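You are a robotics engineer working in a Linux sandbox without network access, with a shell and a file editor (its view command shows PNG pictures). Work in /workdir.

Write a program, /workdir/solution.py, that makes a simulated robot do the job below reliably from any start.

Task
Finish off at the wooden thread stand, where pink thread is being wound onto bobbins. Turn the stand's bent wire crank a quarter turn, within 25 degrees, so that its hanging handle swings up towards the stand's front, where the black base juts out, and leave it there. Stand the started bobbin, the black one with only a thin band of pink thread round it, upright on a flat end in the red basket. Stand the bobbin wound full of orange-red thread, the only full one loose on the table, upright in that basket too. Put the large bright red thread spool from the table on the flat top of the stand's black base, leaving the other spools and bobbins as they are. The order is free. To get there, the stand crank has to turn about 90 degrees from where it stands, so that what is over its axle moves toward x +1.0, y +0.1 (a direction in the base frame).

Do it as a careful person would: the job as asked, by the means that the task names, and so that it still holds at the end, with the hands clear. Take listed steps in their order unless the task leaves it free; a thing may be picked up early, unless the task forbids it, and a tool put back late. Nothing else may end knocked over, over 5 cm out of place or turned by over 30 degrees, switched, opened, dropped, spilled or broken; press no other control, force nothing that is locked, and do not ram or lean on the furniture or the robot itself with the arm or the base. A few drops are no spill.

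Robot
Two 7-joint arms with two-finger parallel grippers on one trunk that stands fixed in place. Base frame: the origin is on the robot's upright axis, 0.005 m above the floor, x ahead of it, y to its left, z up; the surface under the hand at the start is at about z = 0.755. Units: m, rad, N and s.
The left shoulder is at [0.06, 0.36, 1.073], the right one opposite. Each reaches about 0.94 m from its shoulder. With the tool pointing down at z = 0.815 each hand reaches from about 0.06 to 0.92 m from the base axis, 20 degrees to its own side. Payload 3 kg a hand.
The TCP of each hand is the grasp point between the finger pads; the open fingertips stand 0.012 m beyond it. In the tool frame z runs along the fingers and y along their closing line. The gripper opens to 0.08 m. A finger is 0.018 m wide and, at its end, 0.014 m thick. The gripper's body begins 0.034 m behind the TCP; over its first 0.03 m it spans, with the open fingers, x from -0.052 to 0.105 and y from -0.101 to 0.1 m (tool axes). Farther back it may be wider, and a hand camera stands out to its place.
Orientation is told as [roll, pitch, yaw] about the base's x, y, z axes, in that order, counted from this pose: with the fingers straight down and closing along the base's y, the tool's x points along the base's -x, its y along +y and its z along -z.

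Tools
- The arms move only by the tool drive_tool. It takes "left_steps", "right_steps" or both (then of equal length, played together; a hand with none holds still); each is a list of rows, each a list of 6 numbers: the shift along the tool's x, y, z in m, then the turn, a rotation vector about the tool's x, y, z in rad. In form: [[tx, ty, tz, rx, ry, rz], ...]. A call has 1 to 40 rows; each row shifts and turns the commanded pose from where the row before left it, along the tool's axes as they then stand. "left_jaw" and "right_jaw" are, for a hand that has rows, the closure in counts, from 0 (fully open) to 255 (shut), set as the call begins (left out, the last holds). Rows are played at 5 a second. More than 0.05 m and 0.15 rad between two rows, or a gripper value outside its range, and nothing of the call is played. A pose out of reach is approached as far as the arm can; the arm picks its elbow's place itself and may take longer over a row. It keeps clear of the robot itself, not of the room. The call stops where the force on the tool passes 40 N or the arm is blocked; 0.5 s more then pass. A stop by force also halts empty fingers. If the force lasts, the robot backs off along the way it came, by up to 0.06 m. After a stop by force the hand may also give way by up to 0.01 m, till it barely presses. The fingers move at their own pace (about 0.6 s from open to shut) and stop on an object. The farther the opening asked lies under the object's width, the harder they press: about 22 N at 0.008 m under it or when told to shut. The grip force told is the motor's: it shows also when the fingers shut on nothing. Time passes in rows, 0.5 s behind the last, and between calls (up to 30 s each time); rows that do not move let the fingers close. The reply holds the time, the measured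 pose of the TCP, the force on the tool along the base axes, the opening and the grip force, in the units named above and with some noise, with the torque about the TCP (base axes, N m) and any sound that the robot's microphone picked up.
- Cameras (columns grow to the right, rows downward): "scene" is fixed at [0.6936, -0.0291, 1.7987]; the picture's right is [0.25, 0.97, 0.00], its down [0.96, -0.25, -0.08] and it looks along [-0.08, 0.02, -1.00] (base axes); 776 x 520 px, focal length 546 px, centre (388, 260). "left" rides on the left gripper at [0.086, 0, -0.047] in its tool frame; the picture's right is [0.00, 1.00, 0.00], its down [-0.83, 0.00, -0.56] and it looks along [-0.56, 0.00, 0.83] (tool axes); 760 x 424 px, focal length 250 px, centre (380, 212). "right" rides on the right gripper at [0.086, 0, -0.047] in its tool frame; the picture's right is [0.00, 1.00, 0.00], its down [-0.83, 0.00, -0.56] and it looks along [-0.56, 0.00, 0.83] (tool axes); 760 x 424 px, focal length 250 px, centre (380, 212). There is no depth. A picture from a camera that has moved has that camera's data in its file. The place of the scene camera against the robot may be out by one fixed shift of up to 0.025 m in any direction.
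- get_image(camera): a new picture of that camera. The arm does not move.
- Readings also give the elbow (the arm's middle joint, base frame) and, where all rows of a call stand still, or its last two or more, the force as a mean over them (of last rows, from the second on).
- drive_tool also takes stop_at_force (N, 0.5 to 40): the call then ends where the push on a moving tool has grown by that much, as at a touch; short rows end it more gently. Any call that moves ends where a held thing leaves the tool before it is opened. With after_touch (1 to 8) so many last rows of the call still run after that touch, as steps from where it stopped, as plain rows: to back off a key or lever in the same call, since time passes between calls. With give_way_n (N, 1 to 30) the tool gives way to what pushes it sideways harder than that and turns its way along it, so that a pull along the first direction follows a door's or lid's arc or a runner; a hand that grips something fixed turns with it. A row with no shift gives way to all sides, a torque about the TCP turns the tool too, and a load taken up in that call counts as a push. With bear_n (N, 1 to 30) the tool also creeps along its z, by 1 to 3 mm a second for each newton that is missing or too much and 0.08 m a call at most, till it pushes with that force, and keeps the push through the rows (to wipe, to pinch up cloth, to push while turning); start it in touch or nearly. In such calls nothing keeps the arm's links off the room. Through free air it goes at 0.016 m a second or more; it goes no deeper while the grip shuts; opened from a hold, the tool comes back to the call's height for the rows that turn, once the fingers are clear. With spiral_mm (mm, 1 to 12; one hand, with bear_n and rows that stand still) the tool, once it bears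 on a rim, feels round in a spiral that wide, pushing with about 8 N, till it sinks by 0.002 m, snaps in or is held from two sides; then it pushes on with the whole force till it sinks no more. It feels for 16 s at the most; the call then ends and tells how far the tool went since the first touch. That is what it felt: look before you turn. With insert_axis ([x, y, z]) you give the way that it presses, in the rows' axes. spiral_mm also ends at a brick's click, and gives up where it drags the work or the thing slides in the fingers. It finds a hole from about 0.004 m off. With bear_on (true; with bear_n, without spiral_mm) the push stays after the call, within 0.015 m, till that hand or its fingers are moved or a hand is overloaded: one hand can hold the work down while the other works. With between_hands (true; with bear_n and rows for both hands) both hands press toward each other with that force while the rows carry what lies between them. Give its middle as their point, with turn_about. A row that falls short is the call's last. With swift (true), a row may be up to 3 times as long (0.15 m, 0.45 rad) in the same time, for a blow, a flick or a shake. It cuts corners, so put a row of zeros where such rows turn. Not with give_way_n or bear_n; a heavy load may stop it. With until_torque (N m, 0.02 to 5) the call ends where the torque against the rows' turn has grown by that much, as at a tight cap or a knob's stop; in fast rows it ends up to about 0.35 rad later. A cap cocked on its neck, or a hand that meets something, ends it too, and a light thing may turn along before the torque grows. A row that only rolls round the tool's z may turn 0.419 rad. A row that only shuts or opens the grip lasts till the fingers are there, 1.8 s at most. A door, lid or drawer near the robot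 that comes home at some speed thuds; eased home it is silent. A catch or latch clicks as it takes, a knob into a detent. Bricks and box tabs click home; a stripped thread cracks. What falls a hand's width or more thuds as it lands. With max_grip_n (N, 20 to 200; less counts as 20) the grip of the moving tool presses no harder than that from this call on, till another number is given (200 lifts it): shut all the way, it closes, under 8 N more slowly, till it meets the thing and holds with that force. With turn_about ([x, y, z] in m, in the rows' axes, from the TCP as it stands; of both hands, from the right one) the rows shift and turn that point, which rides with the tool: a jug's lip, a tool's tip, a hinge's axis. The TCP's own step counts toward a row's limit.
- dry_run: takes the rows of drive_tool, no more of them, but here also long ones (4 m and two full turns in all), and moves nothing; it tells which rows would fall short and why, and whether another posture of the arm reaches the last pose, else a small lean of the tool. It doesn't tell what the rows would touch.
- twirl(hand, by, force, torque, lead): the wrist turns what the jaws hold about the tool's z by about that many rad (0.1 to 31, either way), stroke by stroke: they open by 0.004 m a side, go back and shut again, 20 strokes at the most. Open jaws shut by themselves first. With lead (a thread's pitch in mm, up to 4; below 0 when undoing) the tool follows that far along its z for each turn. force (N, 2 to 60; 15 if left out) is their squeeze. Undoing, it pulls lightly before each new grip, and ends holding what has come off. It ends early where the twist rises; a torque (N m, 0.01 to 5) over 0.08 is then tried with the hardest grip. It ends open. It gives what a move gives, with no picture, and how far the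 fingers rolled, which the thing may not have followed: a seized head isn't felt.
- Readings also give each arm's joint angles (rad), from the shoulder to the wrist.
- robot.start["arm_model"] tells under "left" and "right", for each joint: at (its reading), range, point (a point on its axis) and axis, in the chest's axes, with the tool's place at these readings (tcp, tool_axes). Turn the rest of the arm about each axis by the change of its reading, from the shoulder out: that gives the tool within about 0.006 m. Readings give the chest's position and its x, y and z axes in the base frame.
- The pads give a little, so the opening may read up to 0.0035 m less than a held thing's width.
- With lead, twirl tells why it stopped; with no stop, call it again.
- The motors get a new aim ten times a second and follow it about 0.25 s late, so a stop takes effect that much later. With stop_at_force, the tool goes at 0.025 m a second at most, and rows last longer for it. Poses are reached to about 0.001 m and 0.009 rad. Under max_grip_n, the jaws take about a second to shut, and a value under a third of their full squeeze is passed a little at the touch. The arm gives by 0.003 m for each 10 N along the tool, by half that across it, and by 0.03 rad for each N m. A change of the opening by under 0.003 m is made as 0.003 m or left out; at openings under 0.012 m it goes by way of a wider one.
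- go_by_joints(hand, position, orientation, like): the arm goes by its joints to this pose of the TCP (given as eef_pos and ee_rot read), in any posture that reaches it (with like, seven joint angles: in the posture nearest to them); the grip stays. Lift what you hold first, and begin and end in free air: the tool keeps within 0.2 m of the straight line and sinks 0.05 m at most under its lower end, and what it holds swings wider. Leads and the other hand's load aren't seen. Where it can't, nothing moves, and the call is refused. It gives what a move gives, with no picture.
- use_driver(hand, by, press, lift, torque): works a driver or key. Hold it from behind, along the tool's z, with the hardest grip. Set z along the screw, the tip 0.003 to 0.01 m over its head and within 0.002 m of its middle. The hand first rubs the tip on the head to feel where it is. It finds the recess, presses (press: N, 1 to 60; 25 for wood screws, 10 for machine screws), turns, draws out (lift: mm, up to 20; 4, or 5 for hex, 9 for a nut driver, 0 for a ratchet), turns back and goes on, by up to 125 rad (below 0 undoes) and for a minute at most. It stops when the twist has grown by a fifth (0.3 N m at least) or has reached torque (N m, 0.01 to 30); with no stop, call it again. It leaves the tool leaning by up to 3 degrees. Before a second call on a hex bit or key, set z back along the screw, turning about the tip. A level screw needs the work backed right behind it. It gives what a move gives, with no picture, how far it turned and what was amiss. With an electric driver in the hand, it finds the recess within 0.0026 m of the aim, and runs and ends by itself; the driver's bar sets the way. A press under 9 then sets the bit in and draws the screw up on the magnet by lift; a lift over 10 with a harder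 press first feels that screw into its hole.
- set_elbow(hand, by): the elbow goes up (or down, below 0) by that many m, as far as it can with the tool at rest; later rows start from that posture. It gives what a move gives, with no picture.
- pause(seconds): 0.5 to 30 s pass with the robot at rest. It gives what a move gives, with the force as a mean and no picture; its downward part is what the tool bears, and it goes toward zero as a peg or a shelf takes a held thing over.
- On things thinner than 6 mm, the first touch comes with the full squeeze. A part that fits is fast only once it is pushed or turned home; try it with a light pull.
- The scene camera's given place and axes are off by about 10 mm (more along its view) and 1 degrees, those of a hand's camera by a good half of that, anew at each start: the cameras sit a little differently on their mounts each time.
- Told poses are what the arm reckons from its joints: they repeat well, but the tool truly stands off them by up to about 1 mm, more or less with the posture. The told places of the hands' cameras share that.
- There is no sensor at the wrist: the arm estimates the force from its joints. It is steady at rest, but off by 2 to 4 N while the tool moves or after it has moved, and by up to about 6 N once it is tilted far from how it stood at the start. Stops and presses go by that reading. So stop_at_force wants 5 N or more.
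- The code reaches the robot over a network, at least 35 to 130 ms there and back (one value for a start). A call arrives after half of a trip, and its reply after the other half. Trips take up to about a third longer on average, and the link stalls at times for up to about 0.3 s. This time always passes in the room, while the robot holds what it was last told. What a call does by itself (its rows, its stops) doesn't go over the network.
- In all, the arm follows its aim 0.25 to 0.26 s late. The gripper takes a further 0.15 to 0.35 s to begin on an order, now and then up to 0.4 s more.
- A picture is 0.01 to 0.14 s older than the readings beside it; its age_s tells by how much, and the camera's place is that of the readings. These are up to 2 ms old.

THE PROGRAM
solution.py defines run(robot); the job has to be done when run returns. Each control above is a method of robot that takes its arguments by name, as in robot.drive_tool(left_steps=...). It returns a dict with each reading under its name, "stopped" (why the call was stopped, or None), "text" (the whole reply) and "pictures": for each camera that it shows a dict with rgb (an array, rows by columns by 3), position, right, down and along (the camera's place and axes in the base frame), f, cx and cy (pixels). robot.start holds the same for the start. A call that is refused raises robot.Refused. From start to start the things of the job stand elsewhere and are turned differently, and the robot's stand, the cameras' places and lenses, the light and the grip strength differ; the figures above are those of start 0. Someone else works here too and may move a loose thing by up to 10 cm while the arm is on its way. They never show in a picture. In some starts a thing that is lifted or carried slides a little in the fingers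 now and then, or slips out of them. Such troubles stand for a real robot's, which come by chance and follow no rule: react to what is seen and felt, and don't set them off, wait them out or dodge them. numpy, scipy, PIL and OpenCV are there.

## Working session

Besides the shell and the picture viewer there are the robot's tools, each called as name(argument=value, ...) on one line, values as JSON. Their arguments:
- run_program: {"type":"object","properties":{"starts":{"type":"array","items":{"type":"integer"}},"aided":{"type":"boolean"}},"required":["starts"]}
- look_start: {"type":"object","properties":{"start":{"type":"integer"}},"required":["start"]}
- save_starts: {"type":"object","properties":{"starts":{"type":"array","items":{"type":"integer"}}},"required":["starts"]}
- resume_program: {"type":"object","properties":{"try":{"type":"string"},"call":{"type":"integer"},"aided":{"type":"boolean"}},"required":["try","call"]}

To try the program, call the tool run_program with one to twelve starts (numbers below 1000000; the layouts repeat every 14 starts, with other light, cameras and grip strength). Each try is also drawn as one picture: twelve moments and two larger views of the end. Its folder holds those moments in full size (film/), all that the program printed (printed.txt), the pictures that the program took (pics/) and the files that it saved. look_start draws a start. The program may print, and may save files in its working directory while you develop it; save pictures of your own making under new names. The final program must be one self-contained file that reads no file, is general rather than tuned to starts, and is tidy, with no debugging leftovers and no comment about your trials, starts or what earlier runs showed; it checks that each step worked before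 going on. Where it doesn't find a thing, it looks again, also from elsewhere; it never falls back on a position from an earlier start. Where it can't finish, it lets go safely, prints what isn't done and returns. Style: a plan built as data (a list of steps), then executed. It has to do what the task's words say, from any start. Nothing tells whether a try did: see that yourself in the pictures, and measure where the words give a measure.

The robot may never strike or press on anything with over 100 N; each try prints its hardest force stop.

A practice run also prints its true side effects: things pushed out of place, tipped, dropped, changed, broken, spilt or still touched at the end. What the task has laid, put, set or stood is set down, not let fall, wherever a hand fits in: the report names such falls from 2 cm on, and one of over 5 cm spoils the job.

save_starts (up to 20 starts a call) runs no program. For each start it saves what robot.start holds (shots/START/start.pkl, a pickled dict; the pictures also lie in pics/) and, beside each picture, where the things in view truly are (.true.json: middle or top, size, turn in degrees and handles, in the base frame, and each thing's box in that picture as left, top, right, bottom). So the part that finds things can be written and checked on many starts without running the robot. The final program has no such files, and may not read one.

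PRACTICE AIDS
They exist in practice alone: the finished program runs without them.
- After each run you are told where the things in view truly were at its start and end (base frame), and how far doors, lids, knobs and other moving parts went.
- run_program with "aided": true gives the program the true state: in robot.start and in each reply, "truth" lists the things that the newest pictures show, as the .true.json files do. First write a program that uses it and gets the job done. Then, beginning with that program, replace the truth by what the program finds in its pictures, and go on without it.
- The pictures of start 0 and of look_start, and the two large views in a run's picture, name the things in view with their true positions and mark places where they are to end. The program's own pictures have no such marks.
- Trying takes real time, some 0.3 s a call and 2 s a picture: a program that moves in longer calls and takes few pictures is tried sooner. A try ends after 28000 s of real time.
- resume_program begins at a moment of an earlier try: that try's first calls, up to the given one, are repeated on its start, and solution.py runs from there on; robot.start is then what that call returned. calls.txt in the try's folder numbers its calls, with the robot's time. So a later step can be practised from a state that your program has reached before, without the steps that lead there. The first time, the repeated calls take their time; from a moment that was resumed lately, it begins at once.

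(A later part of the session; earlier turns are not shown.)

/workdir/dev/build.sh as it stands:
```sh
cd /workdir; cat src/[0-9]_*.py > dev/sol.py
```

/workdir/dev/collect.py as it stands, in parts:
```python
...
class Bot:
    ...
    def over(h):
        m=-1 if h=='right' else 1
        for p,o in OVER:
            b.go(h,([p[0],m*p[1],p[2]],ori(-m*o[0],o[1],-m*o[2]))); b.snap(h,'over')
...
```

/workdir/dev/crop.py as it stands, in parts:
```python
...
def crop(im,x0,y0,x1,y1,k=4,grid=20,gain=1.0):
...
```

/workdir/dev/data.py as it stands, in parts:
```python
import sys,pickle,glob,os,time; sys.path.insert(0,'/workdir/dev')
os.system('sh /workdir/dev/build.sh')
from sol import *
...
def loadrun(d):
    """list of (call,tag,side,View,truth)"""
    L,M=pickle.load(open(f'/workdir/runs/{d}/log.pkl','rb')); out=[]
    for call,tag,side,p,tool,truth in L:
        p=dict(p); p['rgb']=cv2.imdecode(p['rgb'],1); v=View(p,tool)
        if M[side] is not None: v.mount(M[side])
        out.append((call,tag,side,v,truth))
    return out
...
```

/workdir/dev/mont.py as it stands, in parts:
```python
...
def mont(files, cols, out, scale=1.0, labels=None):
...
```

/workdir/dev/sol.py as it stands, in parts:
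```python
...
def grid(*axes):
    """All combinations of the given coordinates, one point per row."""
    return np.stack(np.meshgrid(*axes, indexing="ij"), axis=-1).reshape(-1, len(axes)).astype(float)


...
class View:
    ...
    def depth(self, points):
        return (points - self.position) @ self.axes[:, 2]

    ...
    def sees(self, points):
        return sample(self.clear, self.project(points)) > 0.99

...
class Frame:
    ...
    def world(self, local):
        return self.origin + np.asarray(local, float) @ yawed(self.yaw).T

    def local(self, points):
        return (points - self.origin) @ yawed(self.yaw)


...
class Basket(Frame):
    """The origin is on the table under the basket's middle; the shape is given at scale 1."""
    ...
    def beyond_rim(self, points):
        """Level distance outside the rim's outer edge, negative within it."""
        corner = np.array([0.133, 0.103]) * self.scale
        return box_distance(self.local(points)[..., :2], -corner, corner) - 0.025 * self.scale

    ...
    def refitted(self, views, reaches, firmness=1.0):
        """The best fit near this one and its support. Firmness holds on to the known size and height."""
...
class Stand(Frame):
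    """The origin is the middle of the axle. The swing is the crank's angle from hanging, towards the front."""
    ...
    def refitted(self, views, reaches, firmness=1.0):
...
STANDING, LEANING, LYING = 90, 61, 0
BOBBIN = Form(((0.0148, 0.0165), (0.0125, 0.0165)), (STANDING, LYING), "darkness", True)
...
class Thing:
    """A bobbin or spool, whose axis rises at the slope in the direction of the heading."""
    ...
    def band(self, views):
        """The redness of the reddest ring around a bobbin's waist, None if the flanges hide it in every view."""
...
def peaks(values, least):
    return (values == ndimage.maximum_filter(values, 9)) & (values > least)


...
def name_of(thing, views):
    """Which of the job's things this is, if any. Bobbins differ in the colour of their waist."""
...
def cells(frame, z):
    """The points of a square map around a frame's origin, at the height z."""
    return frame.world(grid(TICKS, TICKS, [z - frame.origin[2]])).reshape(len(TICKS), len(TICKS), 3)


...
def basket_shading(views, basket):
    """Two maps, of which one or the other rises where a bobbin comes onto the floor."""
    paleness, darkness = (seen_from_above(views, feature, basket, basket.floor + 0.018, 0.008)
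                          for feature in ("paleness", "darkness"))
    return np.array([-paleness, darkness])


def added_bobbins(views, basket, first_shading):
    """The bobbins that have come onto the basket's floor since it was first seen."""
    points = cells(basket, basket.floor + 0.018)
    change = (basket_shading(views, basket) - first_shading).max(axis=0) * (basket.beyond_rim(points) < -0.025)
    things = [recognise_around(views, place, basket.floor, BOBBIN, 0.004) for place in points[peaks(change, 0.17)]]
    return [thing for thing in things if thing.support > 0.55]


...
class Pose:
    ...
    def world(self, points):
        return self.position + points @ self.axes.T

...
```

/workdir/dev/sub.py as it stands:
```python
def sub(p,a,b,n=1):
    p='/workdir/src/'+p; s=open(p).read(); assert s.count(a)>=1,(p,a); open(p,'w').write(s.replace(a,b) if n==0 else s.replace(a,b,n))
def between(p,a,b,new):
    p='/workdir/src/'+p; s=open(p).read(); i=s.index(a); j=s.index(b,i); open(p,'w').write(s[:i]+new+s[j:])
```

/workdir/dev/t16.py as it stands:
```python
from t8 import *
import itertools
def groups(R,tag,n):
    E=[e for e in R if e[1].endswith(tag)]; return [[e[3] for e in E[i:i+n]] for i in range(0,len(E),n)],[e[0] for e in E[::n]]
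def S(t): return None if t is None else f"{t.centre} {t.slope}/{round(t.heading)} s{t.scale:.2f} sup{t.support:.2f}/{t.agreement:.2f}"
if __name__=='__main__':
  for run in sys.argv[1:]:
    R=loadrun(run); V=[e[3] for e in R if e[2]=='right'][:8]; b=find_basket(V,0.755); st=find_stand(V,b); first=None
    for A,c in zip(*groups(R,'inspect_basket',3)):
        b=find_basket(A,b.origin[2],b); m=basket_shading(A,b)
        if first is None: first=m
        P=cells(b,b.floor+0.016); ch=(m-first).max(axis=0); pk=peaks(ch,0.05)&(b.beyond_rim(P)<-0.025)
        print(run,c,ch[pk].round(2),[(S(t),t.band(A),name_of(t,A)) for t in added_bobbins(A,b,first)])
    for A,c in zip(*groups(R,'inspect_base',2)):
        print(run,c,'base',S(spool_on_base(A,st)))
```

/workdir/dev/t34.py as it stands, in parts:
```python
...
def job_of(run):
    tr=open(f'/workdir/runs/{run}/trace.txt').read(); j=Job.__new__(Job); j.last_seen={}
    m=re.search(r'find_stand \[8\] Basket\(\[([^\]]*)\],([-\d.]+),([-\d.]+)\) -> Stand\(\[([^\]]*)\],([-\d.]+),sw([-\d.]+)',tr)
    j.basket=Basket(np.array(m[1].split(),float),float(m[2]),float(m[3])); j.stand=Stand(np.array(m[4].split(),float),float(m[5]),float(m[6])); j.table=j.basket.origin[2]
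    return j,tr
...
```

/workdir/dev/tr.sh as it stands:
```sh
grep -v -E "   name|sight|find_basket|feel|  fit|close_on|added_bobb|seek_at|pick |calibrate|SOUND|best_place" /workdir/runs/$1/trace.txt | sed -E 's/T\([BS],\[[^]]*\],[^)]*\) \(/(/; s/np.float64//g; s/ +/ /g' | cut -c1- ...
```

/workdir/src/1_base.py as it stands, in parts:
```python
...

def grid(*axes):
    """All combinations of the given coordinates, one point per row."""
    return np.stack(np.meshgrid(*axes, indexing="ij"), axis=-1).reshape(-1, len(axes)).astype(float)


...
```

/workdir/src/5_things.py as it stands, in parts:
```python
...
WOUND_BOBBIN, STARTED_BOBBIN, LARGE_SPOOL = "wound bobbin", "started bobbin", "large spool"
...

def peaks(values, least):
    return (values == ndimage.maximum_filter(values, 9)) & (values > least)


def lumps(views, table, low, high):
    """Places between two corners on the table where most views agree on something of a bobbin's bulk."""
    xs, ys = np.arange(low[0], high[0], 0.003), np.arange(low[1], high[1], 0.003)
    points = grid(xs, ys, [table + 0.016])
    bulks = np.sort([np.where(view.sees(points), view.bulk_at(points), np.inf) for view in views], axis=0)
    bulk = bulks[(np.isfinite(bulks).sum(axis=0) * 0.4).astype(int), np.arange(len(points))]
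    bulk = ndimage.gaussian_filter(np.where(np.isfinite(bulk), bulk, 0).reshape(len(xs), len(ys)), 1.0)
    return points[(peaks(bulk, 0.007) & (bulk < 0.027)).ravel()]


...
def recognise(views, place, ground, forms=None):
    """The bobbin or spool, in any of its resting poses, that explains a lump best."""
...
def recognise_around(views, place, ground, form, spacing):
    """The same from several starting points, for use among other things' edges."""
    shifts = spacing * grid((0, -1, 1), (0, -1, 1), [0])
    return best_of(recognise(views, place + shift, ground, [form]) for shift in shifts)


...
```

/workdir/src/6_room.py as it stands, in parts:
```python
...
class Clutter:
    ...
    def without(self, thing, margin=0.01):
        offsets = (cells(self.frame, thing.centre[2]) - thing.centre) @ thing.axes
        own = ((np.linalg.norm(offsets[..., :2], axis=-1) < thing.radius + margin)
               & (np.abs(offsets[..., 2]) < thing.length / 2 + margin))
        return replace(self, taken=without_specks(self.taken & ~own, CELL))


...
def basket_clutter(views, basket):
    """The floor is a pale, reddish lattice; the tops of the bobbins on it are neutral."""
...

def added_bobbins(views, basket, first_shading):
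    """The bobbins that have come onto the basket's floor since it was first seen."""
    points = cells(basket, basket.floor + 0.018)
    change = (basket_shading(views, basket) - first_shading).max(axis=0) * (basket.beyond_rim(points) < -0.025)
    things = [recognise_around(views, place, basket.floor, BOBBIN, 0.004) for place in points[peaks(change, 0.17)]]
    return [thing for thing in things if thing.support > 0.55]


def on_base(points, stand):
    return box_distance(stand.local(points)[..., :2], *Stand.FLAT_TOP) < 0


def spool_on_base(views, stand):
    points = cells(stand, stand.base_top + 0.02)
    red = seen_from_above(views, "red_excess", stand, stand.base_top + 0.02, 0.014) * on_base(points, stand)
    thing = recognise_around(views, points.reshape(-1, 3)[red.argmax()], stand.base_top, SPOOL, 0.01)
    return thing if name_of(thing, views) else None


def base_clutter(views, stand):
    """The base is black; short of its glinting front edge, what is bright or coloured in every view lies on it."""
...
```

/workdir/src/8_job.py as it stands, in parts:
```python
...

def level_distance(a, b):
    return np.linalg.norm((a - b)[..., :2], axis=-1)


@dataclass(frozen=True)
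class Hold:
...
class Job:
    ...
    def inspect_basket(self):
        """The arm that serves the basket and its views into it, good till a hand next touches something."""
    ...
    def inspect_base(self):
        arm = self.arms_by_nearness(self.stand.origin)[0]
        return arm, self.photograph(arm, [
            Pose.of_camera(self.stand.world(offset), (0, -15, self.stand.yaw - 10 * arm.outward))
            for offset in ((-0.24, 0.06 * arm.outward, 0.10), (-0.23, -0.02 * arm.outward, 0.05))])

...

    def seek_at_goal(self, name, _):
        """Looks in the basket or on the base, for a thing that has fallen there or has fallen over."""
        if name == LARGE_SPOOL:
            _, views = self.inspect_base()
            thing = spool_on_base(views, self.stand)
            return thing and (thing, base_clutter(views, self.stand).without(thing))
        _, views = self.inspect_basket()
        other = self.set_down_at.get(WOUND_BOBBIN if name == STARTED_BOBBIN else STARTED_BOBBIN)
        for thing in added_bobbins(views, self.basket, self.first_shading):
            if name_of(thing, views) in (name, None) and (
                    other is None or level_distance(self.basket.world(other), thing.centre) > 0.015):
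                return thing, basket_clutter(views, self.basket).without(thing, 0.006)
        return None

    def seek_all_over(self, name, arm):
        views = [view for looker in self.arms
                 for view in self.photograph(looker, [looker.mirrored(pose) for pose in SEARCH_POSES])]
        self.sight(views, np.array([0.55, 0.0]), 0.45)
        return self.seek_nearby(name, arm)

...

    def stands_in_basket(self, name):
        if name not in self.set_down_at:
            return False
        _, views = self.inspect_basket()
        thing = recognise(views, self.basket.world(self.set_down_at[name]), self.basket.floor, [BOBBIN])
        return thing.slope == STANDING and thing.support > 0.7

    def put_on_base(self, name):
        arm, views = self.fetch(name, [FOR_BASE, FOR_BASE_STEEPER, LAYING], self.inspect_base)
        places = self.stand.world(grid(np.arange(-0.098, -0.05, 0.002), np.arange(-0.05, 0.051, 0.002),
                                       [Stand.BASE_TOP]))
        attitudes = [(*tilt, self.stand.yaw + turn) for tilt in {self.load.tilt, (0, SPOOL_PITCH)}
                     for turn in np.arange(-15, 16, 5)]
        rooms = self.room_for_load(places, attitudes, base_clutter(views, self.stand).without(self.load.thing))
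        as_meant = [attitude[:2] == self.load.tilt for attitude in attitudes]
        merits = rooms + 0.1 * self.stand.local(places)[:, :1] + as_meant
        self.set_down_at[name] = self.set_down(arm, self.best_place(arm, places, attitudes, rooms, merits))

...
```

View /workdir/runs/027_start113/film.png

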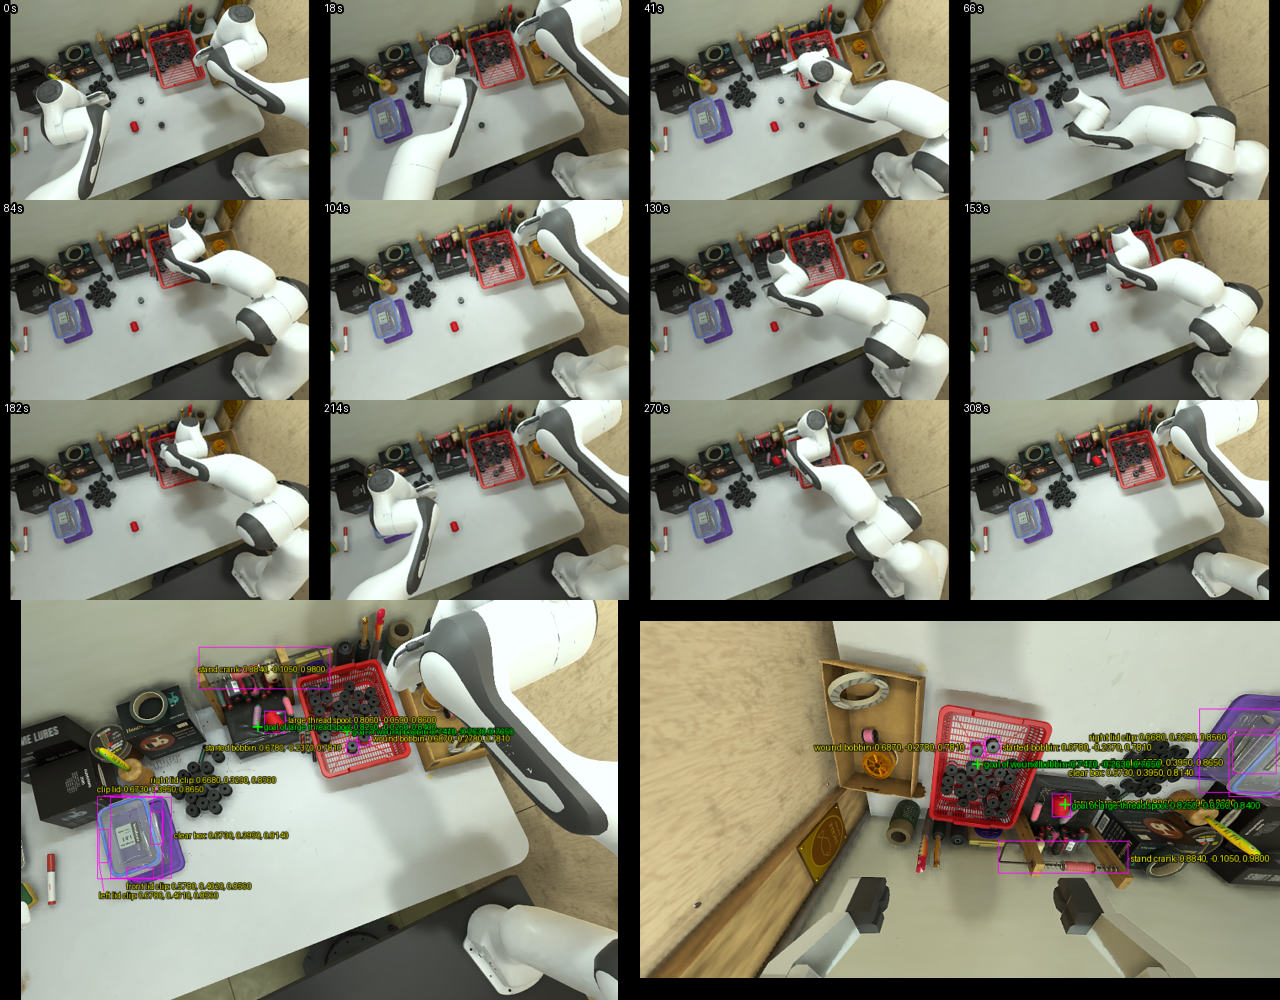

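```bash
cd /workdir && sh dev/tr.sh 027_start107 | cut -c1-150 | head -24; for d in runs/027_*; do echo $d $(grep -o "room [-0-9.]*" $d/trace.txt | cut -c6-) "| basket1" $(grep "  fit.*Basket" $d/trace.txt | grep -o "[0-9.]*)$" | cut -c1-4) "| bands" $(grep "   name T(B" $d/trace.txt | sed -E 's/.*\) //' | awk '$1!="None"{k=$2; if(!(k in lo)||$1<lo[k])lo[k]=$1; if(!(k in hi)||$1>hi[k])hi[k]=$1} END{for(k in lo) printf "%s %.2f-%.2f ",k,lo[k],hi[k]}'); done
```

```text
#35 t47 find_stand [8] Basket([ 0.7678 -0.2062 0.7654],-8.9,0.945) -> Stand([0.926 0.0244 0.9796],-3.7,sw12.4) 
#45 t67 locate wound bobbin right -> (T(B,[ 0.4389 -0.0191 0.7792],90/0,s0.937,sup1.00/0.99),.) 
#46 t67 best_grasp right (FOR_BASKET) -> (FOR_BASKET,P([ 0.4389 -0.0191 0.7881],[ 0. 14. 0.])) 
#60 t92 set_down right P([ 0.7183 -0.2195 0.7918],[ 0. 14. 33.1]) -> [ 0.7186 -0.2195 0.7835] 
#71 t105 locate started bobbin right -> (T(B,[0.5125 0.0374 0.779 ],90/0,s0.935,sup1.00/1.00),.) 
#72 t105 best_grasp right (FOR_BASKET) -> (FOR_BASKET,P([0.5125 0.0374 0.7879],[ 0. 14. 0.])) 
#87 t137 set_down right P([ 0.6968 -0.1889 0.7919],[ 0. 14. -36.9]) -> [ 0.6971 -0.1884 0.7821] 
#104 t160 locate large spool left -> (T(S,[0.5236 0.1562 0.7847],0/-4,s0.976,sup1.00/0.99),.) 
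#105 t160 best_grasp left (FOR_BASE,FOR_BASE_STEEPER,LAYING) -> (FOR_BASE,P([0.5236 0.1562 0.7867],[ 0. -20. -4.3])) 
#117 t183 set_down left P([0.8291 0.0026 0.8647],[ 0. -20. 11.3]) -> [0.8289 0.0025 0.8619] 
#122 t188 spool_on_base [2] Stand([0.9267 0.0243 0.9795],-3.7,sw13.2) -> T(S,[0.8298 0.0029 0.8632],0/11,s0.992,sup1.00/1.00) 
#130 t202 inspect_crank -> right Stand([0.9279 0.024 0.9794],-3.9,sw13.7)
#146 t230 inspect_crank -> right Stand([0.9289 0.0238 0.9795],-3.9,sw103.1)
#156 t241 locate wound bobbin right -> (T(B,[ 0.6672 -0.2423 0.783 ],90/0,s0.942,sup0.77/0.74),.) 
#156 t241 best_grasp right (FOR_BASKET) -> (None,None) 
#156 t241 best_grasp right (UPRIGHTING,LAYING) -> (None,None) 
#157 t246 best_grasp left (UPRIGHTING,LAYING) -> (None,None) 
#158 t246 best_grasp right (TILTED,BY_FINGERTIPS,BY_THE_ENDS) -> (BY_FINGERTIPS,P([ 0.6672 -0.2423 0.7962],[-16. 0. -15.])) 
#175 t276 set_down right P([0.49 0. 0.7926],[-16. 0. 38.7]) -> [ 0.4902 -0.0006 0.7828] 
#188 t291 locate wound bobbin right -> (T(B,[ 0.4884 -0.001 0.7791],90/0,s0.938,sup1.00/1.00),.) 
#189 t291 best_grasp right (FOR_BASKET) -> (FOR_BASKET,P([ 0.4884 -0.001 0.788 ],[ 0. 14. 0.])) 
#203 t316 set_down right P([ 0.731 -0.203 0.7921],[ 0. 14. 5.]) -> [ 0.7316 -0.2028 0.7823] 
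#216 t333 spool_on_base [2] Stand([0.9289 0.0238 0.9795],-3.9,sw103.1) -> T(S,[0.8311 0.0013 0.8632],0/11,s0.996,sup1.00/1.00) 
#224 t347 inspect_crank -> right Stand([0.9295 0.0235 0.9794],-3.8,sw103.1)
runs/027_start107 0.0084 0.0103 0.0067 0.0099 0.0054 | basket1 0.72 0.92 0.73 | bands None -0.00-0.01 started 0.20-0.27 wound 0.61-0.63
runs/027_start108 0.0087 0.0108 0.0068 | basket1 0.70 0.85 | bands None -0.03--0.03 started 0.19-0.24 wound 0.61-0.64
runs/027_start109 0.0089 0.0104 0.0076 | basket1 0.72 0.81 | bands None -0.02--0.02 started 0.15-0.20 wound 0.62-0.63
runs/027_start110 0.0091 0.0123 0.0065 | basket1 0.77 0.74 | bands started 0.16-0.24 wound 0.59-0.61
runs/027_start111 0.0087 0.0104 0.0074 | basket1 0.75 0.92 | bands None -0.01--0.01 started 0.17-0.22 wound 0.45-0.56
runs/027_start112 0.0110 0.0118 0.0067 | basket1 0.68 0.74 | bands None -0.01--0.00 started 0.18-0.23 wound 0.53-0.55
runs/027_start113 0.0089 0.0110 0.0109 0.0069 | basket1 0.72 0.80 | bands None -0.02--0.00 started 0.19-0.24 wound 0.65-0.66
```

```bash
cd /workdir/dev && cat > t44.py <<'E'
from t34 import *
R=loadrun('027_start107'); ims=[];lab=[]
p=np.array([0.70,-0.215,0.783])
for e in R:
    if 60<e[0]<157 and e[3].sees(p[None])[0] and e[3].depth(p[None])[0]>0.05: ims.append(crop(e[3],p,0.075,210,0.7)); lab.append(f'{e[0]}{e[2][0]}')
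mont(ims[:24],6,'o.png',labels=lab)
E
python t44.py
```

```text
(no output)
```

View /workdir/dev/o.png

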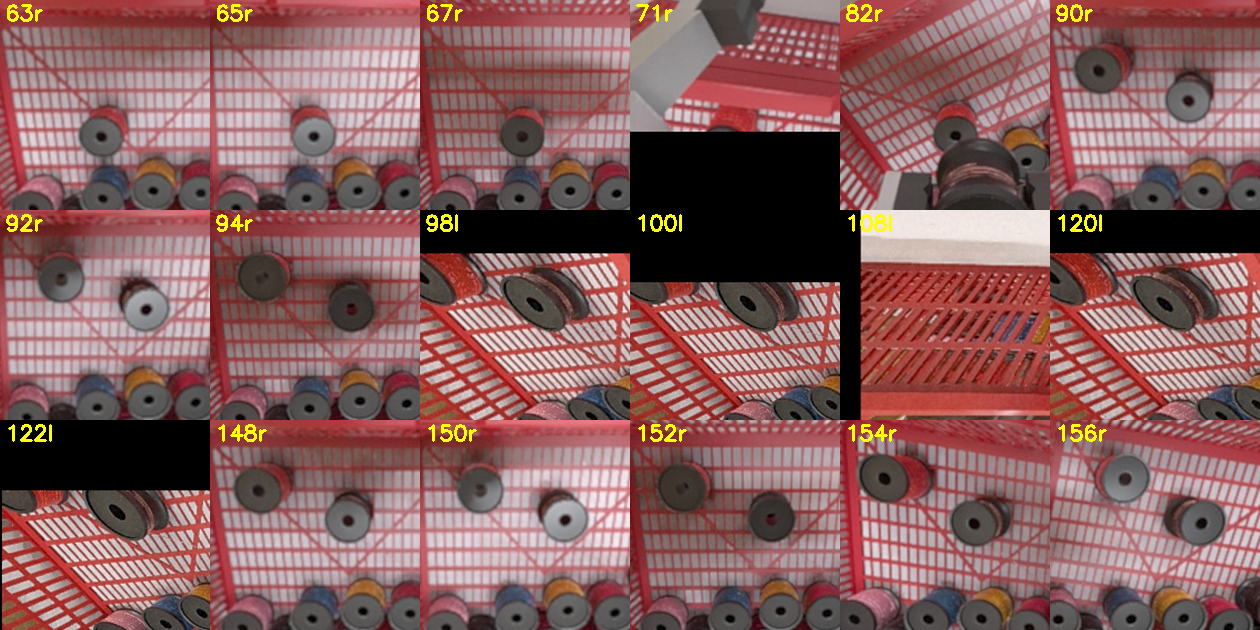

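```bash
cd /workdir/dev && cat > t45.py <<'E'
from t34 import *
for run in sys.argv[1:]:
    R=loadrun(run); j,tr=job_of(run); b=j.basket; first=None; out=[]
    ms=list(re.finditer(r'#(\d+) t\d+ find_basket \[3\].*-> Basket\(\[([^\]]*)\],([-\d.]+),([-\d.]+)\)',tr))
    for m in [ms[0],ms[-1]]:
        vs=[e[3] for e in R if e[0]<=int(m[1])][-3:]
        b=Basket(np.array(m[2].split(),float),float(m[3]),float(m[4]))
        if first is None:
            first=basket_shading(vs,b)
            fp=[Thing(BOBBIN,b.world(p),STANDING,0).refitted(vs,b.floor) for p in grid(np.arange(-0.09,-0.04,0.01),np.arange(-0.03,0.031,0.01),[0.018])]
            out.append(f"empty {max(t.support for t in fp):.2f}/{max(t.agreement for t in fp):.2f}")
        else:
            pts=cells(b,b.floor+0.018); ch=(basket_shading(vs,b)-first).max(axis=0)*(b.beyond_rim(pts)<-0.025)
            out.append(str(np.sort(ch[peaks(ch,0.08)])[::-1].round(2)[:4]))
            for t in added_bobbins(vs,b,first): out.append(f"{t.slope} {t.support:.2f}/{t.agreement:.2f} {t.band(vs) and round(float(t.band(vs)),2)} {str(name_of(t,vs))[:3]}")
    print(run,' | '.join(out),flush=True)
E
(python t45.py $(ls ../runs | grep "^027\|^025") > a.txt &  python t45.py $(ls ../runs | grep "^01[78]") > b.txt; wait); cat a.txt b.txt
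```

```text
025_start101 empty 0.60/0.54 | [0.46 0.41] | 90 0.98/0.97 None Non | 90 0.98/0.91 None Non
025_start102 empty 0.63/0.57 | [0.44 0.42] | 90 1.00/0.99 None Non | 90 1.00/0.95 None Non
027_start107 empty 0.51/0.42 | [0.4] | 90 0.86/0.81 None Non
027_start108 empty 0.54/0.45 | [0.5  0.42] | 90 0.98/0.95 None Non | 90 0.97/0.90 None Non
027_start109 empty 0.48/0.41 | [0.45 0.41] | 90 0.99/0.97 None Non | 90 0.91/0.88 0.61 wou
027_start110 empty 0.48/0.42 | [0.49 0.45 0.09] | 90 0.99/0.98 None Non | 90 0.95/0.90 0.63 wou
027_start111 empty 0.53/0.43 | [0.48 0.42] | 90 0.98/0.97 None Non | 90 0.97/0.91 None Non
027_start112 empty 0.62/0.53 | [0.51 0.44] | 90 1.00/0.99 None Non | 90 1.00/0.95 0.58 wou
027_start113 empty 0.51/0.47 | [0.49 0.46 0.09 0.08] | 90 1.00/1.00 None Non | 90 0.96/0.87 None Non
017_start14 empty 0.64/0.55 | [0.54 0.46] | 90 1.00/0.98 None Non | 90 1.00/0.95 None Non
017_start15 empty 0.57/0.51 | [0.44 0.4  0.08] | 90 1.00/0.99 None Non | 90 0.99/0.92 None Non
017_start18 empty 0.49/0.42 | [0.43 0.4 ] | 90 0.97/0.95 None Non | 90 0.92/0.82 None Non
017_start19 empty 0.64/0.55 | [0.44 0.43] | 90 1.00/1.00 None Non | 90 0.96/0.90 None Non
017_start20 empty 0.56/0.47 | [0.43 0.36] | 90 0.97/0.93 None Non | 90 0.92/0.86 None Non
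017_start21 empty 0.56/0.45 | [0.47 0.45] | 90 1.00/0.99 None Non | 90 0.95/0.91 None Non
017_start22 empty 0.61/0.53 | [0.43 0.39] | 90 0.99/0.99 None Non | 90 0.94/0.89 None Non
018_start16 empty 0.57/0.49 | [0.45 0.4 ] | 90 0.98/0.94 None Non | 90 0.96/0.90 None Non
018_start17 empty 0.53/0.46 | [0.45 0.41] | 90 1.00/0.99 None Non | 90 0.91/0.88 0.49 wou
018_start23 empty 0.52/0.46 | [0.46 0.42] | 90 0.99/0.98 None Non | 90 0.97/0.90 None Non
018_start24 empty 0.58/0.54 | [0.48 0.41] | 90 0.98/0.95 None Non | 90 0.98/0.95 None Non
018_start25 empty 0.58/0.51 | [0.44 0.4 ] | 90 1.00/1.00 None Non | 90 0.98/0.96 None Non
018_start26 empty 0.46/0.40 | [0.5] | 90 0.90/0.79 None Non
018_start27 empty 0.62/0.55 | [0.47 0.43] | 90 0.98/0.96 None Non | 90 0.98/0.97 0.57 wou
```

```bash
cd /workdir/dev && grep find_basket ../runs/027_start107/trace.txt | cut -c1-170; grep find_basket ../runs/018_start26/trace.txt | cut -c1-170 | tail -3; python - <<'E'
from t34 import *
R=loadrun('027_start107'); print([e[0] for e in R][-20:])
E
```

```text
#35 t47 find_basket [8] 0.7550 -> Basket([ 0.7678 -0.2062  0.7654],-8.9,0.945) 
#41 t60 find_basket [3] 0.7654 Basket([ 0.7678 -0.2062  0.7654],-8.9,0.945) -> Basket([ 0.767  -0.2059  0.765 ],-8.9,0.944) 
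#67 t99 find_basket [3] 0.7654 Basket([ 0.767  -0.2059  0.765 ],-8.9,0.944) -> Basket([ 0.767  -0.2059  0.7652],-8.9,0.944) 
#94 t144 find_basket [3] 0.7654 Basket([ 0.767  -0.2059  0.7652],-8.9,0.944) -> Basket([ 0.7669 -0.2057  0.7653],-8.9,0.943) 
#152 t237 find_basket [3] 0.7654 Basket([ 0.7669 -0.2057  0.7653],-8.9,0.943) -> Basket([ 0.7669 -0.206   0.7652],-8.9,0.943) 
#184 t285 find_basket [3] 0.7654 Basket([ 0.7669 -0.206   0.7652],-8.9,0.943) -> Basket([ 0.767  -0.2057  0.7653],-9.0,0.943) 
#210 t322 find_basket [3] 0.7654 Basket([ 0.767  -0.2057  0.7653],-9.0,0.943) -> Basket([ 0.767  -0.2056  0.7652],-8.9,0.943) 
#41 t59 find_basket [3] 0.7580 Basket([ 0.7797 -0.1889  0.758 ],-2.4,0.979) -> Basket([ 0.7786 -0.1886  0.7575],-2.3,0.978) 
#67 t94 find_basket [3] 0.7580 Basket([ 0.7786 -0.1886  0.7575],-2.3,0.978) -> Basket([ 0.7785 -0.1886  0.7575],-2.3,0.977) 
#357 t534 find_basket [3] 0.7580 Basket([ 0.7785 -0.1886  0.7575],-2.3,0.977) -> Basket([ 0.7787 -0.1887  0.7573],-2.3,0.977) 
[154, 156, 160, 162, 164, 180, 182, 184, 186, 188, 192, 198, 206, 208, 210, 214, 216, 220, 222, 224]
```

```bash
cd /workdir/dev && python - <<'E'
from sub import *
sub('8_job.py','''def level_distance(a, b):
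    return np.linalg.norm((a - b)[..., :2], axis=-1)


''','')
sub('1_base.py','''def grid(*axes):''','''def level_distance(a, b):
    return np.linalg.norm((a - b)[..., :2], axis=-1)


def grid(*axes):''')
between('6_room.py',"def added_bobbins","def on_base",'''def added_bobbins(views, basket, first_shading):
    """The bobbins that have come onto the basket's floor since it was first seen."""
    points, things = cells(basket, basket.floor + 0.018), []
    change = (basket_shading(views, basket) - first_shading).max(axis=0) * (basket.beyond_rim(points) < -0.025)
    while change.max() > 0.17 and len(things) < 4:
        place = points.reshape(-1, 3)[change.argmax()]
        things.append(recognise_around(views, place, basket.floor, BOBBIN, 0.004))
        change[level_distance(points, things[-1].centre) < 0.024] = 0
    return [thing for thing in things if thing.support > 0.55]


''')
between('8_job.py',"    def seek_at_goal","    def seek_all_over",'''    def bobbin_in_basket(self, name, views):
        other = self.set_down_at.get(WOUND_BOBBIN if name == STARTED_BOBBIN else STARTED_BOBBIN)
        for thing in added_bobbins(views, self.basket, self.first_shading):
            if name_of(thing, views) in (name, None) and (
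                    other is None or level_distance(self.basket.world(other), thing.centre) > 0.015):
                return thing
        return None

    def seek_at_goal(self, name, _):
        """Looks in the basket or on the base, for a thing that has fallen there or has fallen over."""
        if name == LARGE_SPOOL:
            _, views = self.inspect_base()
            thing = spool_on_base(views, self.stand)
            return thing and (thing, base_clutter(views, self.stand).without(thing))
        _, views = self.inspect_basket()
        thing = self.bobbin_in_basket(name, views)
        return thing and (thing, basket_clutter(views, self.basket).without(thing, 0.006))

''')
between('8_job.py',"    def stands_in_basket","    def put_on_base",'''    def stands_in_basket(self, name):
        """Whether it stands where it was set down, or elsewhere on the basket's floor if it was shifted since."""
        if name not in self.set_down_at:
            return False
        _, views = self.inspect_basket()
        thing = recognise(views, self.basket.world(self.set_down_at[name]), self.basket.floor, [BOBBIN])
        if thing.slope != STANDING or thing.support < 0.75:
            thing = self.bobbin_in_basket(name, views)
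        if thing is None or thing.slope != STANDING:
            return False
        self.set_down_at[name] = self.basket.local(thing.centre)
        return True

''')
sub('5_things.py','''def peaks(values, least):
    return (values == ndimage.maximum_filter(values, 9)) & (values > least)


''','')
sub('5_things.py','''    return points[(peaks(bulk, 0.007) & (bulk < 0.027)).ravel()]''','''    return points[((bulk == ndimage.maximum_filter(bulk, 9)) & (bulk > 0.007) & (bulk < 0.027)).ravel()]''')
E
grep -n "peaks" ../src/*.py; cat > t46.py <<'E'
from t34 import *
for run in sys.argv[1:]:
    R=loadrun(run); j,tr=job_of(run); first=None
    ms=list(re.finditer(r'#(\d+) t\d+ find_basket \[3\].*-> Basket\(\[([^\]]*)\],([-\d.]+),([-\d.]+)\)',tr)); seen=set()
    for m in ms:
        E=[e for e in R if e[0]<=int(m[1])][-3:]; vs=[e[3] for e in E]
        b=Basket(np.array(m[2].split(),float),float(m[3]),float(m[4]))
        T=[x for e in E for x in (e[4] or []) if x['name'] in('wound bobbin','started bobbin') and b.beyond_rim(np.array(x['centre']))<0 and b.local(np.array(x['centre']))[0]<-0.025]
        key=tuple(sorted({(x['name'][0],*np.round(x['centre'][:2],2),x['tilt']) for x in T}))
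        if first is None: first=basket_shading(vs,b); continue
        if T and key in seen: continue
        seen.add(key); out=[]
        for t in added_bobbins(vs,b,first):
            x=min(T,key=lambda x:level_distance(np.array(x['centre']),t.centre),default=None)
            out.append(f"{t.slope} {t.support:.2f}/{t.agreement:.2f} "+(f"d{level_distance(np.array(x['centre']),t.centre)*1000:.0f} tilt{x['tilt']}" if x else str(t.centre[:2])))
        print(run,m[1],len(key),' | '.join(out),flush=True)
E
(python t46.py 027_start107 $(ls ../runs | grep "^023") > a.txt 2>&1 &  python t46.py $(ls ../runs | grep "^019\|^02[012]") 027_start108 > b.txt 2>&1; wait); cat a.txt b.txt | grep -v " 0 $"
```

```text
Traceback (most recent call last):
  File "/workdir/dev/t46.py", line 1, in <module>
    from t34 import *
  File "/workdir/dev/t34.py", line 2, in <module>
    from t16 import *
  File "/workdir/dev/t16.py", line 1, in <module>
    from t8 import *
  File "/workdir/dev/t8.py", line 2, in <module>
    from data import *
  File "/workdir/dev/data.py", line 3, in <module>
    from sol import *
SyntaxError: source code string cannot contain null bytes
019_start17 91 1 90 1.00/0.95 d1 tilt0 | 0 0.57/0.54 d22 tilt0
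019_start17 138 2 90 0.95/0.91 d1 tilt0 | 90 1.00/0.96 d1 tilt0 | 0 0.58/0.53 d12 tilt0 | 0 0.59/0.54 d9 tilt0
019_start22 125 1 90 0.98/0.91 d1 tilt180
019_start22 150 2 90 1.00/1.00 d2 tilt0 | 90 0.98/0.94 d1 tilt180 | 0 0.65/0.64 d8 tilt0
019_start25 61 1 0 0.98/0.96 d0 tilt90 | 0 0.68/0.61 d27 tilt90 | 0 0.75/0.67 d20 tilt90
019_start26 143 1 90 0.95/0.89 d1 tilt0 | 0 0.60/0.50 d12 tilt0
019_start26 185 2 90 0.97/0.87 d2 tilt0 | 90 0.99/0.99 d1 tilt0 | 90 0.66/0.60 d11 tilt0 | 0 0.69/0.59 d6 tilt0
019_start26 266 2 90 0.98/0.88 d1 tilt0 | 90 0.99/0.99 d1 tilt0 | 0 0.74/0.67 d8 tilt0 | 0 0.58/0.49 d15 tilt0
019_start26 511 2 90 0.89/0.83 d1 tilt0 | 90 0.97/0.96 d1 tilt0
Traceback (most recent call last):
  File "/workdir/dev/t46.py", line 3, in <module>
    R=loadrun(run); j,tr=job_of(run); first=None
  File "/workdir/dev/data.py", line 27, in loadrun
    L,M=pickle.load(open(f'/workdir/runs/{d}/log.pkl','rb')); out=[]
                    ~~~~^^^^^^^^^^^^^^^^^^^^^^^^^^^^^^^^^^^
FileNotFoundError: [Errno 2] No such file or directory: '/workdir/runs/020_start22/log.pkl'
```

```bash
cd /workdir/dev && python - <<'E'
from sub import *
between('6_room.py',"    while change.max() > 0.17","def on_base",'''    for _ in range(4):
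        if change.max() < 0.17:
            break
        place = points.reshape(-1, 3)[change.argmax()]
        change[level_distance(points, place) < 0.028] = 0
        thing = recognise_around(views, place, basket.floor, BOBBIN, 0.004)
        if thing.support > 0.55 and all(level_distance(thing.centre, other.centre) > 0.028 for other in things):
            things.append(thing)
    return things


''')
E
sh build.sh; sed -i "s/^os.system('sh \/workdir\/dev\/build.sh')/os.environ.get('NOB') or os.system('sh \/workdir\/dev\/build.sh')/" data.py; export NOB=1
(python t46.py 027_start107 $(ls ../runs | grep "^023") > a.txt 2>&1 &  python t46.py $(ls ../runs | grep "^019") 027_start108 027_start113 > b.txt 2>&1; wait); cat a.txt b.txt | grep -v " 0 $"
```

```text
027_start107 67 0 90 0.98/0.89 [ 0.7183 -0.2196]
027_start107 94 0 90 0.99/0.96 [ 0.6963 -0.1886] | 90 0.80/0.76 [ 0.6671 -0.2423]
027_start107 152 0 90 1.00/1.00 [ 0.6966 -0.1887] | 90 0.79/0.75 [ 0.6671 -0.2423]
027_start107 184 0 90 1.00/0.99 [ 0.6966 -0.1888]
027_start107 210 0 90 0.86/0.81 [ 0.7301 -0.2033] | 90 0.89/0.88 [ 0.6965 -0.1886]
023_start14 61 1 90 0.97/0.94 d0 tilt180 | 0 0.60/0.59 d30 tilt180
023_start14 87 1 90 0.96/0.89 d1 tilt180
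023_start14 139 1 90 1.00/0.98 d0 tilt180
023_start14 163 2 90 0.94/0.90 d0 tilt180 | 0 0.78/0.74 d1 tilt90 | 0 0.69/0.61 d29 tilt180
023_start14 185 2 90 1.00/0.95 d1 tilt180 | 0 0.97/0.95 d1 tilt90
023_start14 214 1 90 0.98/0.95 d0 tilt180
023_start14 272 2 90 0.98/0.93 d1 tilt180 | 90 1.00/0.99 d0 tilt0
023_start21 75 1 0 1.00/0.97 d0 tilt90
023_start21 163 1 90 0.97/0.88 d1 tilt180
023_start21 187 2 90 0.96/0.86 d1 tilt180 | 90 1.00/0.98 d0 tilt0
023_start21 247 2 90 0.95/0.86 d1 tilt180 | 90 0.98/0.95 d1 tilt0
023_start22 75 1 90 0.92/0.86 d1 tilt180
023_start22 132 1 90 1.00/0.93 d1 tilt180
023_start22 156 2 90 1.00/0.99 d1 tilt180 | 90 1.00/0.95 d1 tilt180
023_start22 178 2 90 1.00/1.00 d1 tilt180 | 90 1.00/0.93 d1 tilt180
023_start22 231 2 90 0.92/0.90 d1 tilt180 | 90 0.99/0.96 d1 tilt180
023_start25 61 1 90 0.95/0.94 d0 tilt180
023_start25 80 1 90 1.00/0.97 d0 tilt180
023_start25 133 1 90 1.00/0.98 d1 tilt180
023_start25 157 2 90 1.00/0.99 d0 tilt0 | 90 1.00/0.96 d0 tilt180
023_start25 180 2 90 1.00/1.00 d1 tilt0 | 90 1.00/0.99 d1 tilt180
023_start25 198 2 90 1.00/0.97 d1 tilt180 | 90 1.00/1.00 d0 tilt0
023_start25 225 1 90 1.00/0.97 d0 tilt180
023_start25 252 2 90 0.98/0.96 d1 tilt180 | 90 1.00/0.97 d1 tilt0
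019_start17 91 1 90 1.00/0.95 d1 tilt0
019_start17 138 2 90 0.95/0.91 d1 tilt0 | 90 1.00/0.96 d1 tilt0
019_start22 125 1 90 0.98/0.91 d1 tilt180
019_start22 150 2 90 1.00/1.00 d2 tilt0 | 90 0.98/0.94 d1 tilt180
019_start25 61 1 0 0.98/0.96 d0 tilt90
019_start26 143 1 90 0.95/0.89 d1 tilt0
019_start26 185 2 90 0.97/0.87 d2 tilt0 | 90 0.99/0.99 d1 tilt0
019_start26 266 2 90 0.98/0.88 d1 tilt0 | 90 0.99/0.99 d1 tilt0
019_start26 511 2 90 0.89/0.83 d1 tilt0 | 90 0.97/0.96 d1 tilt0
027_start108 87 0 90 1.00/0.93 [ 0.7347 -0.2144]
027_start108 118 0 90 0.94/0.87 [ 0.7347 -0.2146] | 90 0.98/0.95 [ 0.7063 -0.1883]
027_start108 179 0 90 0.97/0.90 [ 0.7347 -0.2143] | 90 0.98/0.95 [ 0.7064 -0.1881]
027_start113 67 0 90 0.96/0.88 [ 0.6868 -0.2778]
027_start113 91 0 90 0.96/0.89 [ 0.6871 -0.2776]
027_start113 126 0 90 0.97/0.90 [ 0.687  -0.2779] | 90 1.00/0.99 [ 0.6774 -0.2367]
027_start113 184 0 90 0.96/0.87 [ 0.6869 -0.2778] | 90 1.00/1.00 [ 0.6775 -0.2366]
```

```bash
cd /workdir/dev && export NOB=1 && sed -i 's|            out.append(f"{t.slope} {t.support:.2f}/{t.agreement:.2f} "|            pts=cells(b,b.floor+0.018); ch=(basket_shading(vs,b)-first).max(axis=0).flat[level_distance(pts,t.centre).argmin()]\n            out.append(f"{t.slope} ch{ch:.2f} {t.support:.2f}/{t.agreement:.2f} "|' t46.py; (python t46.py 023_start14 023_start21 > a.txt 2>&1 &  python t46.py 019_start25 027_start107 023_start22 > b.txt 2>&1; wait); cat a.txt b.txt | grep -v " 0 $"
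```

```text
023_start14 61 1 90 ch0.43 0.97/0.94 d0 tilt180 | 0 ch0.14 0.60/0.59 d30 tilt180
023_start14 87 1 90 ch0.41 0.96/0.89 d1 tilt180
023_start14 139 1 90 ch0.54 1.00/0.98 d0 tilt180
023_start14 163 2 90 ch0.54 0.94/0.90 d0 tilt180 | 0 ch0.32 0.78/0.74 d1 tilt90 | 0 ch0.15 0.69/0.61 d29 tilt180
023_start14 185 2 90 ch0.53 1.00/0.95 d1 tilt180 | 0 ch0.50 0.97/0.95 d1 tilt90
023_start14 214 1 90 ch0.54 0.98/0.95 d0 tilt180
023_start14 272 2 90 ch0.53 0.98/0.93 d1 tilt180 | 90 ch0.46 1.00/0.99 d0 tilt0
023_start21 75 1 0 ch0.27 1.00/0.97 d0 tilt90
023_start21 163 1 90 ch0.43 0.97/0.88 d1 tilt180
023_start21 187 2 90 ch0.44 0.96/0.86 d1 tilt180 | 90 ch0.35 1.00/0.98 d0 tilt0
023_start21 247 2 90 ch0.46 0.95/0.86 d1 tilt180 | 90 ch0.40 0.98/0.95 d1 tilt0
019_start25 61 1 0 ch0.34 0.98/0.96 d0 tilt90
027_start107 67 0 90 ch0.40 0.98/0.89 [ 0.7183 -0.2196]
027_start107 94 0 90 ch0.38 0.99/0.96 [ 0.6963 -0.1886] | 90 ch0.33 0.80/0.76 [ 0.6671 -0.2423]
027_start107 152 0 90 ch0.37 1.00/1.00 [ 0.6966 -0.1887] | 90 ch0.33 0.79/0.75 [ 0.6671 -0.2423]
027_start107 184 0 90 ch0.38 1.00/0.99 [ 0.6966 -0.1888]
027_start107 210 0 90 ch0.39 0.86/0.81 [ 0.7301 -0.2033] | 90 ch0.38 0.89/0.88 [ 0.6965 -0.1886]
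023_start22 75 1 90 ch0.40 0.92/0.86 d1 tilt180
023_start22 132 1 90 ch0.40 1.00/0.93 d1 tilt180
023_start22 156 2 90 ch0.42 1.00/0.99 d1 tilt180 | 90 ch0.41 1.00/0.95 d1 tilt180
023_start22 178 2 90 ch0.42 1.00/1.00 d1 tilt180 | 90 ch0.40 1.00/0.93 d1 tilt180
023_start22 231 2 90 ch0.42 0.92/0.90 d1 tilt180 | 90 ch0.39 0.99/0.96 d1 tilt180
```

```bash
cd /workdir/dev && python - <<'E'
from sub import *
sub('6_room.py',"if change.max() < 0.17:","if change.max() < 0.2:")
E
sh build.sh; export NOB=1; cat > t47.py <<'E'
from t34 import *
for run in sys.argv[1:]:
    R=loadrun(run); j,tr=job_of(run); out=[]
    for m in re.finditer(r'#(\d+) t\d+ spool_on_base \[2\] Stand\(\[([^\]]*)\],([-\d.]+),sw([-\d.]+)',tr):
        E=[e for e in R if e[0]<=int(m[1])][-2:]; vs=[e[3] for e in E]
        s=Stand(np.array(m[2].split(),float),float(m[3]),float(m[4]))
        s2,sup=s.refitted(vs,(0.004,0.002),firmness=10)
        off=[replace(s,origin=s.origin+d).refitted(vs,(0.004,0.002),firmness=10)[1] for d in ([0.02,0,0],[-0.02,0,0],[0,0.02,0],[0,-0.02,0],[0,0.05,0],[0,-0.05,0])]
        out.append(f"{E[0][2][0]} {sup:.2f} d{np.linalg.norm(s2.origin-s.origin)*1000:.1f} off {np.round(off,1)}")
    print(run[-8:],' | '.join(out[:2]),flush=True)
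E
(python t47.py $(ls ../runs | grep "^027\|^025") > a.txt 2>&1 &  python t47.py $(ls ../runs | grep "^01[78]") > b.txt 2>&1; wait); cat a.txt b.txt
```

```text
start101 r 1.00 d0.5 off [0.6 0.3 0.6 0.6 0.4 0.3] | r 1.00 d1.3 off [1.  0.2 0.9 1.  0.8 0.6]
start102 l 0.97 d0.7 off [0.8 0.4 0.6 0.5 0.3 0.3] | l 1.00 d0.8 off [0.9 0.8 0.8 0.8 0.6 0.5]
start107 l 0.99 d1.2 off [0.8 0.7 0.7 0.6 0.4 0.3] | l 1.00 d0.7 off [0.9 0.5 0.8 0.9 0.4 0.5]
start108 l 0.99 d0.5 off [0.9 0.4 0.7 0.5 0.4 0.3] | l 1.00 d0.5 off [1.  0.4 0.8 0.8 0.4 0.4]
start109 l 1.00 d0.7 off [0.7 0.6 0.7 0.6 0.4 0.4] | l 1.00 d0.7 off [0.9 0.9 0.8 0.8 0.7 0.4]
start110 l 0.96 d0.8 off [0.2 0.8 0.6 0.5 0.3 0.3] | l 1.00 d0.9 off [0.9 0.7 0.7 0.7 0.5 0.3]
start111 l 0.99 d0.7 off [0.8 0.3 0.7 0.5 0.4 0.4] | l 1.00 d0.5 off [0.9 0.4 0.8 0.9 0.4 0.4]
start112 l 0.99 d0.6 off [0.8 0.9 0.7 0.6 0.5 0.5] | l 1.00 d0.7 off [1.  0.7 0.8 0.9 0.5 0.4]
start113 r 1.00 d0.7 off [0.6 0.5 0.7 0.6 0.5 0.3] | r 1.00 d0.7 off [1.  1.  0.9 1.  0.8 0.6]
_start14 l 0.99 d0.9 off [0.8 0.4 0.6 0.5 0.4 0.5] | l 1.00 d0.9 off [1.  0.4 0.8 0.9 0.4 0.4]
_start15 r 1.00 d0.5 off [0.6 0.2 0.6 0.5 0.4 0.3] | r 1.00 d0.3 off [1.  1.  0.9 1.  0.8 0.6]
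_start18 l 1.00 d1.0 off [0.8 0.4 0.7 0.5 0.4 0.3] | l 1.00 d0.2 off [0.9 0.9 0.7 0.9 0.7 0.5]
_start19 l 0.99 d0.6 off [0.8 0.4 0.7 0.6 0.5 0.3] | l 1.00 d0.9 off [0.9 0.4 0.8 0.9 0.4 0.5]
_start20 l 0.98 d0.8 off [0.8 0.4 0.6 0.5 0.4 0.2] | l 1.00 d0.5 off [0.9 0.6 0.8 0.8 0.6 0.5]
_start21 r 1.00 d0.9 off [0.5 0.2 0.6 0.5 0.5 0.4] | r 1.00 d1.2 off [0.9 0.3 0.8 0.9 0.7 0.5]
_start22 r 1.00 d0.8 off [0.6 0.3 0.6 0.5 0.5 0.3] | r 0.99 d0.5 off [0.9 0.3 0.9 1.  0.7 0.7]
_start16 l 0.96 d0.7 off [0.8 0.8 0.7 0.6 0.5 0.4] | l 1.00 d0.9 off [1.  0.6 0.8 0.6 0.5 0.3]
_start17 r 1.00 d0.2 off [0.5 0.7 0.7 0.6 0.4 0.3] | r 1.00 d0.3 off [0.5 0.7 0.6 0.6 0.5 0.3]
_start23 l 0.99 d0.5 off [0.8 0.4 0.6 0.6 0.4 0.3] | l 1.00 d0.4 off [0.9 0.4 0.8 0.9 0.7 0.5]
_start24 l 1.00 d0.1 off [0.8 0.5 0.7 0.5 0.3 0.4] | l 1.00 d0.2 off [0.9 0.5 0.8 0.9 0.6 0.5]
_start25 l 1.00 d0.8 off [0.7 0.7 0.7 0.6 0.4 0.5] | l 1.00 d0.3 off [1.  0.6 0.8 0.8 0.4 0.3]
_start26 l 1.00 d0.2 off [0.8 0.6 0.7 0.5 0.3 0.3] | l 1.00 d0.7 off [1.  0.7 0.8 0.9 0.6 0.5]
_start27 l 1.00 d1.1 off [0.8 0.7 0.7 0.6 0.5 0.4] | l 1.00 d0.5 off [0.9 0.7 0.8 0.8 0.5 0.4]
```

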